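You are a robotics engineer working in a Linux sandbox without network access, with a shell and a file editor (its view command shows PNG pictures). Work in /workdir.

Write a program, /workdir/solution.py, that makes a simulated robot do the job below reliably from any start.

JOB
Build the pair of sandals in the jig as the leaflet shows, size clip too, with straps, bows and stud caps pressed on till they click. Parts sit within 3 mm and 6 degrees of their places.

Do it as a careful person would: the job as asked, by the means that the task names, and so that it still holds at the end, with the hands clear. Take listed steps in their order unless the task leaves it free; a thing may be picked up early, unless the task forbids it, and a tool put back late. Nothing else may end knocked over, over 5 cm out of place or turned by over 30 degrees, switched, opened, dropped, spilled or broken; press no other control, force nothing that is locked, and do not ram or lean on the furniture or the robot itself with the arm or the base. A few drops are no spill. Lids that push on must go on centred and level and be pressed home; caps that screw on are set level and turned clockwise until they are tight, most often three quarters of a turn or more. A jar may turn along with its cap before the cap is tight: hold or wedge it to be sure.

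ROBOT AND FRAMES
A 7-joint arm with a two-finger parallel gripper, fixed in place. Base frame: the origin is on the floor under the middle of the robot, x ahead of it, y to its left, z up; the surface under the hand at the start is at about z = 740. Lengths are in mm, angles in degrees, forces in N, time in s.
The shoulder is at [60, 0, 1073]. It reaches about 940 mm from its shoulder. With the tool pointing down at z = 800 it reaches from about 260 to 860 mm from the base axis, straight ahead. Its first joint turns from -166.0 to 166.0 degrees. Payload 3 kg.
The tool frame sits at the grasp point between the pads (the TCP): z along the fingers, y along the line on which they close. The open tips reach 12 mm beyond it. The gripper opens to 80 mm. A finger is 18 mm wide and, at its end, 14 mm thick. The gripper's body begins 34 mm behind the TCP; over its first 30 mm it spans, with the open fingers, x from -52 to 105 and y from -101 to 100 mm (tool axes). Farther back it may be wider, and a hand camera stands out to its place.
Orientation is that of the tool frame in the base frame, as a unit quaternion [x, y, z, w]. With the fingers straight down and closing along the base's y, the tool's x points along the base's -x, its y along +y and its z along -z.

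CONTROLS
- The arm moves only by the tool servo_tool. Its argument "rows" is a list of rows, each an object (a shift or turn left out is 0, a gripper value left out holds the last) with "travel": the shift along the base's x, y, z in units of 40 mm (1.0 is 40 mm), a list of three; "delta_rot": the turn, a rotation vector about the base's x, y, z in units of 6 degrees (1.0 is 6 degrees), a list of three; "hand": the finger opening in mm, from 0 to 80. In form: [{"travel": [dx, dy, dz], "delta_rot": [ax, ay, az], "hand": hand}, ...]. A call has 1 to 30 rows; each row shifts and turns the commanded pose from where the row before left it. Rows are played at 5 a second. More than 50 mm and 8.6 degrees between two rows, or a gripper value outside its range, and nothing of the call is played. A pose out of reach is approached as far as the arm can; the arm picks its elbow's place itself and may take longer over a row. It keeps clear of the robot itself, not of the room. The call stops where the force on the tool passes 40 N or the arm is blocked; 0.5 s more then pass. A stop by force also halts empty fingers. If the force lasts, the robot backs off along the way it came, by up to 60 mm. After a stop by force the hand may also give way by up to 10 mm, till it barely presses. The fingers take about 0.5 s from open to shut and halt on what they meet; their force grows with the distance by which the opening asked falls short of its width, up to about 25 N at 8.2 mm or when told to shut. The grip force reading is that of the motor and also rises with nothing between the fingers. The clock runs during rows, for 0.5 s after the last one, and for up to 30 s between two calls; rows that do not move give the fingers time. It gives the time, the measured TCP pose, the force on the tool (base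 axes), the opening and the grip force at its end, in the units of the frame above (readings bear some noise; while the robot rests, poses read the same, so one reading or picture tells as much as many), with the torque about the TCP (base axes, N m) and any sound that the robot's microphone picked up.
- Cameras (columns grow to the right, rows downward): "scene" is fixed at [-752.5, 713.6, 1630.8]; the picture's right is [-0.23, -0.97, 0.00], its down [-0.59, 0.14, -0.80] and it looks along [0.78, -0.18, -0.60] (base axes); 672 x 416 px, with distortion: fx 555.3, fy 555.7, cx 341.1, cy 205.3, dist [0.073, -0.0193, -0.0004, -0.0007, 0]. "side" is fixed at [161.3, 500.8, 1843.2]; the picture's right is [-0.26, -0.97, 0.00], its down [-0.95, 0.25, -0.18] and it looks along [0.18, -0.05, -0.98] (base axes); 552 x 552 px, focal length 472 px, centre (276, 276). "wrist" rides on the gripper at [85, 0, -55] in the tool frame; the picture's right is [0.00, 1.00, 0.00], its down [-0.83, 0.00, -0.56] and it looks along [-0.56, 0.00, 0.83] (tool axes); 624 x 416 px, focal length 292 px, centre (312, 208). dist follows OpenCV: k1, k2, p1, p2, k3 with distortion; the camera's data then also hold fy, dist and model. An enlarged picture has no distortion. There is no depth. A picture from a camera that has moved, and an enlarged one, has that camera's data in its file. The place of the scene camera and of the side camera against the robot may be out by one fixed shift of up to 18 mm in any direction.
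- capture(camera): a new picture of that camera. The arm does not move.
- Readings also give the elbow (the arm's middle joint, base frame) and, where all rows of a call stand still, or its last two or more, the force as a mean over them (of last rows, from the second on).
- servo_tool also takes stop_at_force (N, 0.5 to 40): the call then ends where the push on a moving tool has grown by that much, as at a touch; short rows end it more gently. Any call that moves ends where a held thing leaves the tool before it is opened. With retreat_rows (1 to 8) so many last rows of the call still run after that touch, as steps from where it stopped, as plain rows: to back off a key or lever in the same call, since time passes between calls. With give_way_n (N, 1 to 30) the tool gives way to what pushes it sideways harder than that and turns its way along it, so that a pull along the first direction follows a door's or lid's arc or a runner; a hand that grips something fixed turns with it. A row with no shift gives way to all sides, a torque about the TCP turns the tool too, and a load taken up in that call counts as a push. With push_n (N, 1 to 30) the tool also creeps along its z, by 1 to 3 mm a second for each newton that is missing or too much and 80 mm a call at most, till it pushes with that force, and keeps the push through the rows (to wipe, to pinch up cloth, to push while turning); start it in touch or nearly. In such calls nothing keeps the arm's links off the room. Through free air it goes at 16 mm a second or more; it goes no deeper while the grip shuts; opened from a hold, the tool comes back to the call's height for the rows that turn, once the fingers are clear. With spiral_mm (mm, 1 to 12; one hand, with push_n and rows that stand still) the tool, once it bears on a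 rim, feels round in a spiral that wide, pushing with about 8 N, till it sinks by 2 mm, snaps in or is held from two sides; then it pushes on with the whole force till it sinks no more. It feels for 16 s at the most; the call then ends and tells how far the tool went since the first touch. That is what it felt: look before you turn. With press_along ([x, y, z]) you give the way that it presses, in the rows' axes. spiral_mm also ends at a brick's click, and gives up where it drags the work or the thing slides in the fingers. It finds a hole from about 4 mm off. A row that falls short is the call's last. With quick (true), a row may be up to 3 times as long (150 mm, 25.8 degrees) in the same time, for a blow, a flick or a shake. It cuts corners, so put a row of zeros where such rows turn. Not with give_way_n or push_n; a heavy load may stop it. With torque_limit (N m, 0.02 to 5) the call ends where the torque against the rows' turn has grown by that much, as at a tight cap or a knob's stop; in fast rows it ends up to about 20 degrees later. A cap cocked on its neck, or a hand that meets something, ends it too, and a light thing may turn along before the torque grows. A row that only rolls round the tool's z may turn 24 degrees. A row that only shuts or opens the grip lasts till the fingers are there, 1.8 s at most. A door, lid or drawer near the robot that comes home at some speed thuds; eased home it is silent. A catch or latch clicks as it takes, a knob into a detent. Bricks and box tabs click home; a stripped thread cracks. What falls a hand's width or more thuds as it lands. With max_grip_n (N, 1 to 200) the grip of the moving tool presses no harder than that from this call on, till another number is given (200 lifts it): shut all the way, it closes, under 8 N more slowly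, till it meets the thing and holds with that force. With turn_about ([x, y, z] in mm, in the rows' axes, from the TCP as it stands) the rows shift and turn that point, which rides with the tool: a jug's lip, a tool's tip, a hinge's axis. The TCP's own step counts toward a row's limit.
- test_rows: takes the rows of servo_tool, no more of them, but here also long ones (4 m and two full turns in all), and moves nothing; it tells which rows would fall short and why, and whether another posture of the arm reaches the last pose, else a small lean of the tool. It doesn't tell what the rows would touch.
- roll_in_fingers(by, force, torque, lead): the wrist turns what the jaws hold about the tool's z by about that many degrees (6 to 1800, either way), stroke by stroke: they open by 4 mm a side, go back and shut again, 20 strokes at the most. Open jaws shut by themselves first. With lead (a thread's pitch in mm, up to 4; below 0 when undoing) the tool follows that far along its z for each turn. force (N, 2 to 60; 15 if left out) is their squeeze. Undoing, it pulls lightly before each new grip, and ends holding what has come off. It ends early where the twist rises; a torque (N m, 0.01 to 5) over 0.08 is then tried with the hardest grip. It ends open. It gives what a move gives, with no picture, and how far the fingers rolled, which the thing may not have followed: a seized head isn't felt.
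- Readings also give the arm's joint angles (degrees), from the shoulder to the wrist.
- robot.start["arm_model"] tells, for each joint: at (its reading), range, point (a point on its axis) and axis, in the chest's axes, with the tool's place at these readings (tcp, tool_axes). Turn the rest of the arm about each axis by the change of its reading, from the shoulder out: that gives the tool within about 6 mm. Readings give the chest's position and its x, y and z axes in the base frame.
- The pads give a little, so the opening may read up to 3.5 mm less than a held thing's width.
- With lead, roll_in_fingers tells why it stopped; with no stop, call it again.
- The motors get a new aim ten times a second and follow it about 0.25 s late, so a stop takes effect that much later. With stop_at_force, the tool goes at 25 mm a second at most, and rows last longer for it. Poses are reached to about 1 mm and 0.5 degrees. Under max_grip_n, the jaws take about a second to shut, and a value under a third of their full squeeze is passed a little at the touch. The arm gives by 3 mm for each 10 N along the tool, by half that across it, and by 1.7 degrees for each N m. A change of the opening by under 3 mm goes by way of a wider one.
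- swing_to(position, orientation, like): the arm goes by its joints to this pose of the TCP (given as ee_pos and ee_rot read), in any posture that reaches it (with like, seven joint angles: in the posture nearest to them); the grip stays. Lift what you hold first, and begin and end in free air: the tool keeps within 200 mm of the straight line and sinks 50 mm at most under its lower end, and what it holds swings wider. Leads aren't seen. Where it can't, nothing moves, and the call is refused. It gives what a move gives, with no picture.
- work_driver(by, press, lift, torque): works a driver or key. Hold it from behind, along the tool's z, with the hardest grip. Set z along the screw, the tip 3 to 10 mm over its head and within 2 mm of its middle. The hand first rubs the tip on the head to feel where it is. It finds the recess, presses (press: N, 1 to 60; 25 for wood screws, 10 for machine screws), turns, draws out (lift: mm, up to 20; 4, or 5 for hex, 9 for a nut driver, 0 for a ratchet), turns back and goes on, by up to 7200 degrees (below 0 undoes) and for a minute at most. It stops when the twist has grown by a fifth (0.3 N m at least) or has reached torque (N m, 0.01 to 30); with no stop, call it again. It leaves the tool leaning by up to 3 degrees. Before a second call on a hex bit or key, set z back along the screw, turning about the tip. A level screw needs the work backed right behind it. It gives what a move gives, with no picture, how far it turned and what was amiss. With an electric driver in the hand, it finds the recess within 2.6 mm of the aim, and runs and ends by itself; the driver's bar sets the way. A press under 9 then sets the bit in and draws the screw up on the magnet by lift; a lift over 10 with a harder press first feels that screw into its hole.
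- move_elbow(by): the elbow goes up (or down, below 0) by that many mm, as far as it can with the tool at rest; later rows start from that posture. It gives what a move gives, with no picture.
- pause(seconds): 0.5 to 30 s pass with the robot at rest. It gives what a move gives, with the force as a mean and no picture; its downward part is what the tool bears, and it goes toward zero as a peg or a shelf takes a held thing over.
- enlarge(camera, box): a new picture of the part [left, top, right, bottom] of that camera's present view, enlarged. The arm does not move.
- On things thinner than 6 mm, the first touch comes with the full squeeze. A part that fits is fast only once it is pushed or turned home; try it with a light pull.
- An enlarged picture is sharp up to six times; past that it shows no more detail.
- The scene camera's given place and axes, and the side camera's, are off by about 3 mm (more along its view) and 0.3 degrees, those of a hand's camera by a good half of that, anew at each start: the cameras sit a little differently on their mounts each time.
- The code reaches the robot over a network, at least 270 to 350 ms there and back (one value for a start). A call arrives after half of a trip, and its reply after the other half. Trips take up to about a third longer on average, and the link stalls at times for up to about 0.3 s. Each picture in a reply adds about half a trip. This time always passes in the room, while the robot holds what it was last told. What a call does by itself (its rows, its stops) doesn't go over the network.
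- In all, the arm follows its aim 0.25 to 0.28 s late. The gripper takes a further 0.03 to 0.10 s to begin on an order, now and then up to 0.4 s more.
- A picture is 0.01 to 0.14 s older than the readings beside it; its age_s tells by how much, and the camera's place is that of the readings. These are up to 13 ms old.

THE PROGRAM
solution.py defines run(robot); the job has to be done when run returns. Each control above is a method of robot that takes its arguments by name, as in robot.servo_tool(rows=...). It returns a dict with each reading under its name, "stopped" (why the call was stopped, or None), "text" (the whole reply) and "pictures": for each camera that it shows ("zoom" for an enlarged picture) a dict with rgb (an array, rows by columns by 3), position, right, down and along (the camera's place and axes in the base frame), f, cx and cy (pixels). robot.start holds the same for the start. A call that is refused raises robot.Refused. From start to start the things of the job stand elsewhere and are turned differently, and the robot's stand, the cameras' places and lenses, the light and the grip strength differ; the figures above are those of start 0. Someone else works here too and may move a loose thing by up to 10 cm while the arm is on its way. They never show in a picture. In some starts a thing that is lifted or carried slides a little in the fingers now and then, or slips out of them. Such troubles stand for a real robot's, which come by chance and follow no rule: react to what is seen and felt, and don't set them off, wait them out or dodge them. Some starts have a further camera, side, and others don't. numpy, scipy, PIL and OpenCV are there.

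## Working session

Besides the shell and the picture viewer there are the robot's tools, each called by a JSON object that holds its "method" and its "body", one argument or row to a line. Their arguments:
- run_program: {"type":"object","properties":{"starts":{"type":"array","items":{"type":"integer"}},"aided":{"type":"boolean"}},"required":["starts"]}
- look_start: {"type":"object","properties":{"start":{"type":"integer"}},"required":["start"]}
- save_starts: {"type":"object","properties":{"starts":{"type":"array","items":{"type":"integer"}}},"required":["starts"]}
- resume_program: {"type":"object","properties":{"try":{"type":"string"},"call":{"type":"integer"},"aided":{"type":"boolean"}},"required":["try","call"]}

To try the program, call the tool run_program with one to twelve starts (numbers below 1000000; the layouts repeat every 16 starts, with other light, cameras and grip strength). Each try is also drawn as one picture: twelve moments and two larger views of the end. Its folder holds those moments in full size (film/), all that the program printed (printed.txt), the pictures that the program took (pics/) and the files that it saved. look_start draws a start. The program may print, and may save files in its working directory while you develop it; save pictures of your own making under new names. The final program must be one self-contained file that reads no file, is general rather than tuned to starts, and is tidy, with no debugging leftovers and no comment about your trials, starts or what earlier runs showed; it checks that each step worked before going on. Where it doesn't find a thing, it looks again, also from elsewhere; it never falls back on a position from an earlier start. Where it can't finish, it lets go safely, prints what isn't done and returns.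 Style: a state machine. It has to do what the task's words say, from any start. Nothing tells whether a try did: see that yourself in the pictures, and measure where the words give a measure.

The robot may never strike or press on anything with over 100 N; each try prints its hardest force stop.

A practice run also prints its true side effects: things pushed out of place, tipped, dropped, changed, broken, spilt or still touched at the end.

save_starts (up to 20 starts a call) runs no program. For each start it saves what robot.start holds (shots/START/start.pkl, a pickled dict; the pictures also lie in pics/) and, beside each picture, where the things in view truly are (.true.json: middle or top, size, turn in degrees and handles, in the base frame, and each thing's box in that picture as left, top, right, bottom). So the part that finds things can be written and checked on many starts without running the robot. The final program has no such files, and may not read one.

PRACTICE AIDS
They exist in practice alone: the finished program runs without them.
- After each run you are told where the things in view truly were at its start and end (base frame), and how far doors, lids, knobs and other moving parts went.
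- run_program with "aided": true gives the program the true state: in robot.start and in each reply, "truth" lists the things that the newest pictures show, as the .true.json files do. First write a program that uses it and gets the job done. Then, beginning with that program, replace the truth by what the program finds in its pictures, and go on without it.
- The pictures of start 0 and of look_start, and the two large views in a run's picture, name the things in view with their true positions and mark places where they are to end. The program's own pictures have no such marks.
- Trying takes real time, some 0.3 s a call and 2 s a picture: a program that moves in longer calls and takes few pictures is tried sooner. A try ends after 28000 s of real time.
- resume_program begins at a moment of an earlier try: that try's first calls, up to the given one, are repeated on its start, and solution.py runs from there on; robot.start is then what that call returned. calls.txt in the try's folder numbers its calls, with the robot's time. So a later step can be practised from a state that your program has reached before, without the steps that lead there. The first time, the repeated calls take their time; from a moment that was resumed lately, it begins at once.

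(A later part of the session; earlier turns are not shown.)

View /workdir/pics/a.png

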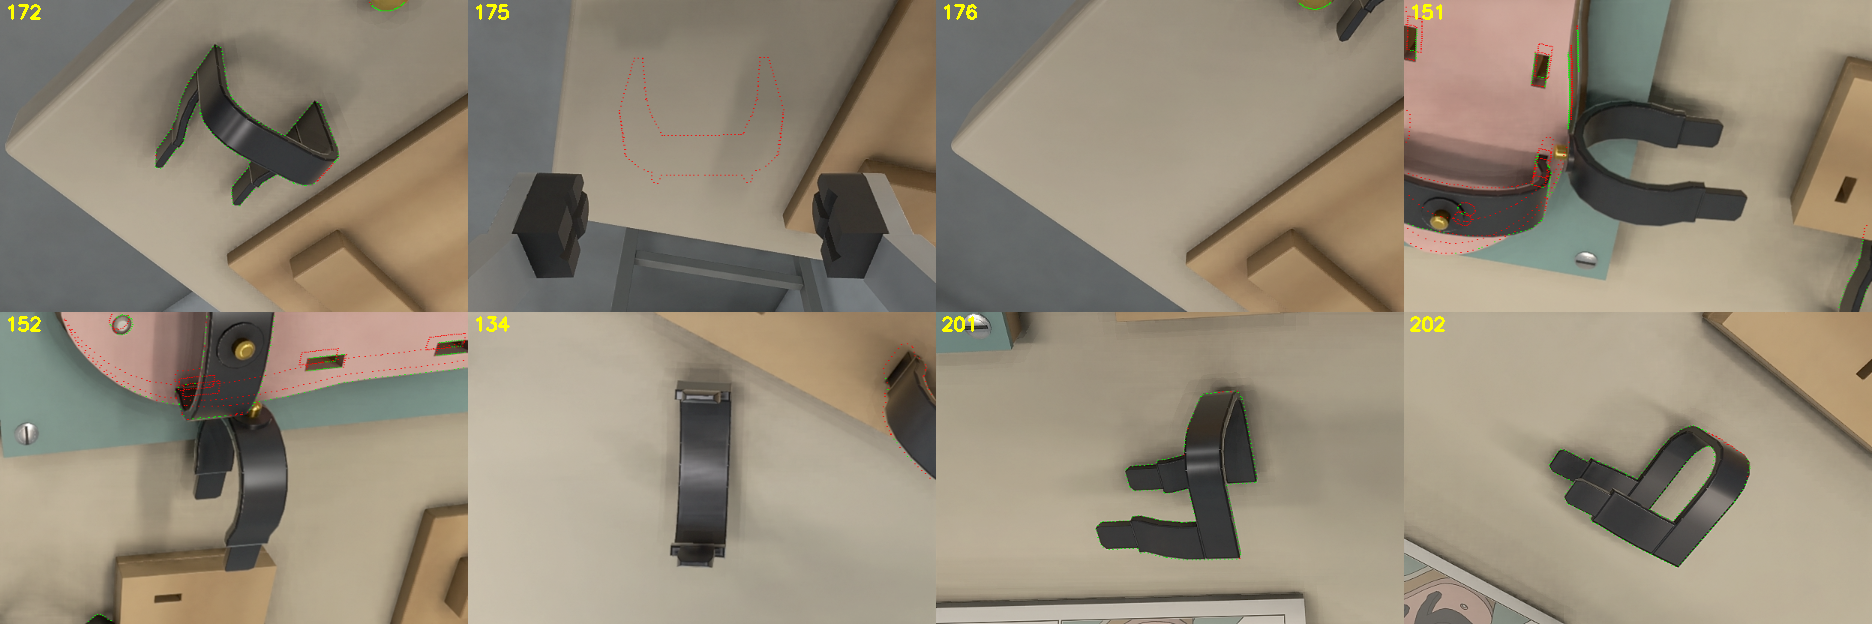

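```bash
cd /workdir && ls && wc src/*.py && cat build.py && cat src/a_shapes.py
```

```text
build.py
dev
pics
runs
shots
solution.py
src
src_015
src_017
src_028
src_031
start0
t0.py
t1.py
t2.py
   408   2363  18134 src/a_shapes.py
   453   2956  24172 src/b_vision.py
   526   3366  28805 src/c_plan.py
   207   1201  10430 src/d_hand.py
   531   2863  26276 src/e_machine.py
   136    681   9491 src/z_debug.py
  2261  13430 117308 total
import glob,sys,textwrap,os
core=''.join(open(f).read() for f in sorted(glob.glob('/workdir/src/[a-y]_*.py'))).rstrip()+'\n'
dbg=open('/workdir/src/z_debug.py').read()
open('/workdir/dev/core.py','w').write(core+dbg+'\n__all__=[k for k in globals() if not k.startswith("__")]\n')
if 'final' in sys.argv: open('/workdir/solution.py','w').write(core)
elif 'debug' in sys.argv:
    ex='\n'.join(open(a).read() if os.path.exists(a) else a for a in sys.argv[2:])
    open('/workdir/solution.py','w').write(core+dbg.replace('    #EXTRA',textwrap.indent(ex,'    ')))
"""Builds the pair of sandals in the jig, in the leaflet's order.

The hand camera finds the jig, is calibrated on it and then finds the parts by
fitting their outlines. Each part is gripped in a way that suits both where it
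lies and where it goes (or is laid down and gripped anew), measured in the
fingers, pressed home under a force guard and checked by ear and by eye.

Lengths are in mm, angles in degrees, forces in N. Poses are 4 x 4 matrices.
"""
from collections import namedtuple
from dataclasses import dataclass
from enum import Enum, auto
from functools import cached_property
from typing import NamedTuple

import cv2
import numpy as np
from numpy.linalg import inv, norm
from scipy import ndimage
from scipy.spatial import ConvexHull
from scipy.spatial.transform import Rotation

# ---------------------------------------------------------------- poses

UP = np.array([0., 0., 1.])
LEFT, RIGHT = -1, 1


def pose(position=(0, 0, 0), rotation=np.eye(3)):
    position, rotation = np.asarray(position, float), np.asarray(rotation, float)
    out = np.zeros(np.broadcast_shapes(position.shape[:-1], rotation.shape[:-2]) + (4, 4))
    out[..., :3, :3], out[..., :3, 3], out[..., 3, 3] = rotation, position, 1
    return out


def shift(x=0., y=0., z=0.):
    return pose(np.stack(np.broadcast_arrays(x, y, z), -1))


def turn(x=0., y=0., z=0.):
    """The pose, or poses, of a rotation vector."""
    vector = np.stack(np.broadcast_arrays(x, y, z), -1).astype(float)
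    matrix = Rotation.from_rotvec(vector.reshape(-1, 3), degrees=True).as_matrix()
    return pose(rotation=matrix.reshape(vector.shape + (3,)))


def turn_between(start, end):
    """The rotation vector, in base axes, that takes one pose to the other."""
    return Rotation.from_matrix(end[..., :3, :3] @ np.swapaxes(start[..., :3, :3], -1, -2)).as_rotvec(degrees=True)


def tipping(start, end):
    """The shortest rotation vector that takes one direction to the other."""
    axis = np.cross(start, end)
    return unit(axis) * np.degrees(np.arctan2(norm(axis, axis=-1), dot(start, end)))[..., None]


def tilt(frame):
    """The angle between a pose's z and straight up."""
    return np.degrees(np.arccos(np.clip(frame[..., 2, 2], -1, 1)))


def about(point, rotation):
    return pose(point) @ rotation @ pose(-np.asarray(point))


def apply(frame, points):
    """One point or a list of points, under one pose or many."""
    points = np.asarray(points, float)
    if points.ndim == 1:
        return frame[..., :3, :3] @ points + frame[..., :3, 3]
    return points @ np.swapaxes(frame[..., :3, :3], -1, -2) + frame[..., None, :3, 3]


def unit(vectors):
    return vectors / np.maximum(norm(vectors, axis=-1, keepdims=True), 1e-9)


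def dot(a, b):
    return (a * b).sum(-1)


def wrap(angle, low=-180.):
    return (angle - low) % 360 + low


def grid(*axes):
    """All combinations of the given values, one flat array for each axis."""
    return [g.ravel() for g in np.meshgrid(*axes, indexing='ij')]


def spread_out(points, count):
    """So many of the points, as far from each other as can be."""
    gap = norm(points - points.mean(0), axis=1)
    chosen = []
    for _ in range(min(count, len(points))):
        chosen.append(points[gap.argmax()])
        gap = np.minimum(gap if len(chosen) > 1 else np.inf, norm(points - chosen[-1], axis=1))
    return np.array(chosen)


DOWN = turn(y=180)

# ---------------------------------------------------------------- shapes
# A shape is a union of convex solids, each given by its corners. Its origin is at
# its foot as built in, with x across the sandal and y toward the toe.

SOLE_ROWS = np.array([  # y, least x, greatest x of the left sole
    (-79.9, -2.8, 2.8), (-79.2, -5.8, 5.8), (-77.8, -9.5, 9.5), (-75.7, -13.3, 13.3), (-73, -16.5, 16.5),
    (-70, -19, 19), (-66, -21.4, 21.4), (-61, -23.3, 23.3), (-56, -24.4, 24.4), (-45, -25.1, 25.1),
    (-32, -25.3, 25), (-21, -25.2, 24.7), (-12, -25.6, 24.7), (-5, -26.8, 25), (4, -28.2, 26.2),
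    (14, -29.1, 28), (23, -29.4, 29.6), (30, -29.1, 29.8), (37, -27.9, 29.8), (44, -26, 29.6),
    (51, -22.7, 28.8), (57, -18.8, 27.6), (62, -14.5, 25.8), (66, -10.4, 23.5), (69.5, -6.1, 20.6),
    (72, -2.1, 17.6), (73.7, 1.9, 14.3), (74.5, 4.8, 11.5)])
SLOTS = {'toe': (22.8, 32.5), 'instep': (18.5, -4.5), 'heel': (18., -42.5)}
PIN_Y = 57.5
JIG_HALF, JIG_TOP = 98.05, 15.
POCKET = {side: shift(48 * side, 2.5, 12) for side in (LEFT, RIGHT)}
BAND = 3.


def box(x0, x1, y0, y1, z0, z1):
    return np.column_stack(grid((x0, x1), (y0, y1), (z0, z1))).astype(float)


def circle(radius, x=0., y=0., corners=20):
    angle = np.arange(corners) * 2 * np.pi / corners
    return np.c_[x + radius * np.cos(angle), y + radius * np.sin(angle)]


def oblong(half_x, half_y, x=0., y=0.):
    return np.array([(-1, -1), (1, -1), (1, 1), (-1, 1)]) * (half_x, half_y) + (x, y)


def prism(polygon, *levels, axis=2):
    return np.vstack([np.insert(np.asarray(polygon, float), axis, level, axis=1) for level in levels])


def lathe(profile, y=0.):
    return np.vstack([prism(circle(radius, 0, y), z) for radius, z in profile])


def mirrored(solids, by=(-1, 1, 1)):
    return solids + [solid * by for solid in solids]


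def ribbon(path, low, high, axis):
    """A band along a flat path, one solid for each stretch."""
    path = np.array(path, float)
    side = unit(np.diff(path, axis=0))[:, ::-1] * (1, -1) * BAND / 2
    following = np.r_[side[1:], side[-1:]]
    return [prism([a - n, a + n, b - n, b + n, b - m, b + m], low, high, axis=axis)
            for a, b, n, m in zip(path, path[1:], side, following)]


def tab(x):
    return np.r_[prism(oblong(1.5, 5, x), 1.8, 14), prism(oblong(.63, 3.8, x), 0)]


def skin(solids, spacing):
    """Points all over the surface of the solids, their corners among them."""
    points = [np.vstack(solids)]
    for solid in solids:
        for a, b, c in solid[ConvexHull(solid).simplices]:
            s, t = grid(*(np.linspace(0, 1, int(2 * norm(end - a) / spacing) + 2) for end in (b, c)))
            points.append((a + np.outer(s, b - a) + np.outer(t, c - a))[s + t <= 1])
    points = np.vstack(points)
    return points[np.unique(np.round(points / spacing), axis=0, return_index=True)[1]]


def sole_outline(side, rows=SOLE_ROWS):
    """Counter-clockwise outline of a sole, or of a stretch of it."""
    outline = np.r_[rows[:, [2, 0]], rows[::-1, [1, 0]]]
    return outline if side == LEFT else outline[::-1] * (-1, 1)


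class Hold(NamedTuple):
    """Where the pads may pinch a shape."""
    spin: float  # 90 to close along the shape's x, 0 along its y
    point: tuple
    width: float
    cost: float = 0.
    seats: bool = True  # whether it is firm enough to press the part home
    skew: float = 0.  # how far askew they may come onto a thin wall, which then swings round between them
    gap: float = 1.3  # how far the fingertips stay off what is under them
    leeway: float = 7.  # by how much a thing under the shape may be wider than it, as drawn, and fit between the fingers

    @property
    def opening(self):
        return self.width + 10 + self.skew / 2

    @property
    def axis(self):
        return np.array([-np.sin(np.radians(self.spin)), np.cos(np.radians(self.spin)), 0])


class Shape:
    """The model of one kind of thing: its look, its ways to rest and its places to be held."""

    def __init__(self, name, colour, solids, pits=(), rims=(), brinks=(), socket=False, holds=(), rests=(), spins=(0,),
                 side=None, shoulders=0.):
        self.name, self.colour, self.solids, self.holds, self.side = name, colour, solids, holds, side
        self.shoulders = shoulders  # how far apart the fingertips are to press on it from above
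        self.rests = np.array([np.eye(4), *rests])
        self.twins = turn(z=np.array(spins))
        self.corners = np.vstack(solids)
        self.centre = (self.corners.min(0) + self.corners.max(0)) / 2
        self.radius = norm(self.corners - self.centre, axis=1).max()
        self.small = self.radius < 25
        inner = np.vstack([s + np.clip(.6 * (s.mean(0) - s), -1.5, 1.5) for s in solids])
        self.probes = [(colour, spread_out(inner, 36))]
        if pits:
            self.probes.append(('pit', np.repeat([pit.mean(0) for pit in pits], 4, axis=0)))
        self.creases = self.creases_of([] if rims else solids)
        self.rims = self.rims_of([prism(circle(2.8)[::-1], 0)] if socket else pits or rims)
        self.rim_colour, self.rim_face = colour if rims else 'pit', -UP if socket else UP
        self.brinks = self.rims_of(brinks)
        self.skin = skin(solids, max(3., self.radius / 12))

    @cached_property
    def planes(self):
        return [np.unique(ConvexHull(solid).equations.round(6), axis=0) for solid in self.solids]

    @cached_property
    def fine_skin(self):
        """Points close together, just under the surface."""
        return skin([solid + .06 * (solid.mean(0) - solid) for solid in self.solids], self.radius / 9)

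    @staticmethod
    def creases_of(solids):
        """Both ends and both face normals of each edge."""
        creases = [np.zeros((0, 4, 3))]
        for solid in solids:
            hull = ConvexHull(solid)
            normal = hull.equations[:, :3]
            for k in range(3):
                other = hull.neighbors[:, k]
                real = (other > np.arange(len(other))) & (dot(normal, normal[other]) < .99999)
                ends = solid[np.delete(hull.simplices, k, axis=1)]
                creases.append(np.concatenate([ends, normal[:, None], normal[other, None]], 1)[real])
        return np.concatenate(creases)

    @staticmethod
    def rims_of(loops):
        """Both ends and the outward direction of each edge of flat loops that have the face on their left."""
        rims = [np.zeros((0, 3, 3))]
        for loop in loops:
            end = np.roll(loop, -1, axis=0)
            rims.append(np.stack([loop, end, np.cross(unit(end - loop), UP)], 1))
        return np.concatenate(rims)

    def middle(self, frame):
        return apply(frame, self.centre)

    def centroid(self, frame):
        return apply(frame, self.skin.mean(0))

    def bottom(self, frame):
        return apply(frame, self.corners)[..., 2].min(-1)

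    def placed(self, frame):
        return [apply(frame, solid) for solid in self.solids]

    def twin_nearest(self, frame, other):
        """Of the poses that look like this one, the one that is turned most like the other."""
        twins = frame @ self.twins
        return twins[norm(turn_between(twins, other), axis=1).argmin()]

    def apart(self, frame, other):
        """Distance and angle between two poses of the shape."""
        if len(self.twins) > 2:
            angle = norm(tipping(frame[:3, 2], other[:3, 2]))
        else:
            angle = norm(turn_between(self.twin_nearest(frame, other), other))
        return norm(self.middle(frame) - self.middle(other)), angle


def make_sole(name, colour, thickness, side):
    cuts = [0, 10, 11, 12, 13, 14, 15, 16, len(SOLE_ROWS) - 1]
    solids = [prism(sole_outline(side, SOLE_ROWS[a:b + 1]), 0, thickness) for a, b in zip(cuts, cuts[1:])]
    stations = ((.3, -20, 50, 0, True), (0, -40, 50.2, 6, True), (-.2, 24, 59, 6, False), (.6, 4, 56.8, 9, False),
                (0, -58, 49.7, 12, False), (-.9, 44, 58, 12, False))
    holds = [Hold(90, (x * side, y, min(np.ceil(thickness) - 1.5, 8)), width, cost, seats, gap=.6, leeway=-3)
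             for x, y, width, cost, seats in stations]
    pits = []
    if name == 'outsole':
        solids += [lathe([(2.5, thickness), (2.5, 22.7), (1.7, 23.5)], y) for y in (-PIN_Y, PIN_Y)]
        holds += [Hold(0, (0, y, 17), 5, 16, False) for y in (-PIN_Y, PIN_Y)]
    else:
        pits = [oblong(2, 5.5, sign * x, y) for x, y in SLOTS.values() for sign in (-1, 1)]
        pits += [circle(2.9, 0, y, 12) for y in (-PIN_Y, PIN_Y)]
    return Shape(name, colour, solids, [prism(pit[::-1], thickness) for pit in pits],
                 brinks=[prism(sole_outline(side), thickness)], holds=holds, side=side)


def make_arch(name, path, width, boss, stud_top, waist, shoulders, capsized):
    top = path[-1][1]
    solids = mirrored([tab(path[0][0])] + ribbon(path, -width / 2, width / 2, axis=1))
    solids.append(lathe([(boss, top), (boss, stud_top - 4.1)]))
    solids.append(lathe([(2.5, stud_top - 4.1), (2.5, stud_top - .8), (1.7, stud_top)]))
    across = 2 * max(x for x, _ in path) + BAND
    holds = [Hold(90, (0, 0, waist), across), Hold(0, (0, 0, top), width, 1)]
    holds += [Hold(0, (sign * path[-4][0], 0, path[-4][1]), width, 6) for sign in (-1, 1)]
    holds += [Hold(90, (sign * path[0][0], 0, 9), BAND, 14, False, 20) for sign in (-1, 1)]
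    return Shape(name, 'black', solids, holds=holds, rests=[turn(x=88), turn(y=capsized)], spins=(0, 180),
                 shoulders=shoulders)


def make_heel_strap():
    leg = ribbon([(18, 14), (18, 16.9), (21, 24.9), (22.5, 33), (22.5, 39)], -7, 7, axis=1)
    band = ribbon([(22.5, 7), (22.5, -23.4), (21.1, -28.8), (16.5, -33.8), (10.7, -36), (0, -36)], 39, 50.8, axis=2)
    holds = [Hold(90, (0, -1, 43), 48), Hold(90, (0, -14, 45), 48, 3)]
    holds += [Hold(90, (x, -1, 43), BAND, 8, False, 30) for x in (-22.5, 22.5)]
    shape = Shape('heel strap', 'black', mirrored([tab(18)] + leg + band), holds=holds, shoulders=34)
    shape.rests = np.array([turn(x=49.06), turn(x=180), turn(x=-90), turn(y=90), turn(y=-90)])
    return shape


def make_bow():
    outer = np.array([(4, 3.7), (14.2, 7.5), (15.3, 7.05), (15.8, 6)])
    inner = np.array([(4, 2.9), (14.2, 6.7), (15, 6)])
    wing = np.vstack(mirrored([prism(outer, 1.1, 7.9), prism(inner, .3, 8.7)], (1, -1, 1)))
    knot = lathe([(5.84, 0), (5.84, 9.34), (5.42, 10.32), (4.44, 10.74)])
    holds = [Hold(90, (0, 0, 5.5), 31.6), Hold(0, (0, 0, 5.5), 11.7, 4)]
    holds += [Hold(spin, (0, 0, 5.5), width, 8, False) for spin, width in ((65, 33.7), (115, 33.7), (45, 31.6), (135, 31.6))]
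    return Shape('bow', 'magenta', mirrored([wing]) + [knot], socket=True, holds=holds,
                 rests=[turn(x=90), turn(x=180)], spins=(0, 180))


def make_cap():
    dome = lathe([(7, 0), (7, 8.2), (6, 9.25), (4.5, 10.4), (2.3, 11.3)])
    return Shape('stud cap', 'gold', [dome], socket=True, holds=[Hold(90, (0, 0, 5.5), 14)],
                 rests=[turn(x=90), turn(x=180)], spins=range(0, 360, 20))


def make_clip():
    leg = np.r_[box(-6, 6, 2.08, 5.5, 1.2, 10.4), box(-6, 6, 2.88, 5.5, 0, 0)]
    back = np.r_[box(-6, 6, -5.5, 5.5, 10.4, 13.4), box(-5.3, 5.3, -4.8, 4.8, 14.1, 14.1)]
    holds = [Hold(0, (0, 0, 8), 11), Hold(90, (0, 0, 8), 12, 2)]
    holds += [Hold(spin, (0, 0, 8), 16, 8, False) for spin in (47, 133)]
    return Shape('size clip', 'gold', mirrored([leg], (1, -1, 1)) + [back], holds=holds,
                 rests=[turn(x=90), turn(y=90), turn(x=180)], spins=(0, 180))


def make_jig():
    rims = [prism(oblong(JIG_HALF, JIG_HALF), JIG_TOP)]
    for side, pocket in POCKET.items():
        outline = sole_outline(side)
        outward = unit(np.roll(outline, -1, 0) - np.roll(outline, 1, 0))[:, ::-1] * (1, -1)
        rims.append(prism((outline + .8 * outward + pocket[:2, 3])[::-1], JIG_TOP))
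    return Shape('jig', 'teal', [prism(oblong(JIG_HALF, JIG_HALF), 0, JIG_TOP)], rims=rims)


JIG = make_jig()
OUTSOLE, MIDSOLE, FOOTBED = ({side: make_sole(*kind, side) for side in (LEFT, RIGHT)}
                             for kind in (('outsole', 'white', 6.4), ('midsole', 'cork', 12), ('footbed', 'rose', 5)))
TOE_STRAP = make_arch('toe strap', [(22.8, 14), (22.8, 17.9), (25.28, 22.3), (25.1, 26.4), (23, 30.2), (19.1, 33.4),
                                    (13.7, 35.85), (7.14, 37.4), (0, 37.9)], 16, 7, 44.3, 24, 37, 152)
INSTEP_STRAP = make_arch('instep strap', [(18.5, 14), (18.5, 17.8), (21.15, 25.1), (21.1, 31.1), (20.25, 35.6),
                                          (18, 40.5), (15.35, 43.6), (11.66, 46.65), (5.95, 49.1), (0, 49.8)],
                         14, 6, 56.2, 28, 22, 142)
HEEL_STRAP, BOW, CAP, CLIP = make_heel_strap(), make_bow(), make_cap(), make_clip()

Step = namedtuple('Step', 'shape side host seat depth clicks')
Step.__doc__ = 'A part, the part that takes it, its seat in that part and how deep it goes in.'


def leaflet_steps():
    def pair(make):
        return [make(side) for side in (LEFT, RIGHT)]

    def strap(shape, slot):
        return pair(lambda s: Step(shape, s, FOOTBED[s], shift(0, SLOTS[slot][1], -9), 14, True))

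    return (pair(lambda s: Step(OUTSOLE[s], s, JIG, POCKET[s], 3, False))
            + pair(lambda s: Step(MIDSOLE[s], s, OUTSOLE[s], shift(z=7), 16.5, False))
            + pair(lambda s: Step(FOOTBED[s], s, MIDSOLE[s], shift(z=12), 4.5, False))
            + strap(TOE_STRAP, 'toe') + strap(INSTEP_STRAP, 'instep') + strap(HEEL_STRAP, 'heel')
            + pair(lambda s: Step(BOW, s, TOE_STRAP, shift(z=40.2), 4.2, True))
            + pair(lambda s: Step(CAP, s, INSTEP_STRAP, shift(z=52.2), 4.2, True))
            + [Step(CLIP, LEFT, HEEL_STRAP, shift(0, -36, 40.4), 10.4, False)])


STEPS = leaflet_steps()
FAMILIES = [list(OUTSOLE.values()), list(MIDSOLE.values()), list(FOOTBED.values()),
            [TOE_STRAP, INSTEP_STRAP, HEEL_STRAP], [BOW], [CAP, CLIP]]


def family_of(shape):
    """The shapes that this one may be mistaken for."""
    return next(family for family in FAMILIES if shape in family)


TIP = 12.3


def finger_solids(opening):
    """Both fingers in the tool frame."""
    pad = np.r_[box(-9, 9, 0, 14.5, -6, 10), box(-8, 8, 0, 13, TIP, TIP)]
    shank = np.r_[box(-9.5, 9.5, 6, 16, -6, -6), box(-11, 11, 4, 27, -36, -36)]
    return mirrored([pad + (0, opening / 2, 0), shank + (0, opening / 2, 0)], (1, -1, 1))


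HAND_SOLIDS = [np.r_[box(-20, 20, -101, 101, -34, -34), box(-32, 32, -103, 103, -95, -95)],
               box(-52, -31, -25, 25, -100, -46), box(70, 105, -16, 16, -78, -42), box(25, 90, -14, 14, -100, -70),
               box(-45, 45, -103, 103, -150, -95), box(-55, 55, -55, 55, -265, -150)]
FOREARM_SOLIDS = [prism(circle(58), -130, 130, axis=1), prism(circle(65), -260, 0, axis=0)]  # x runs to the wrist
```

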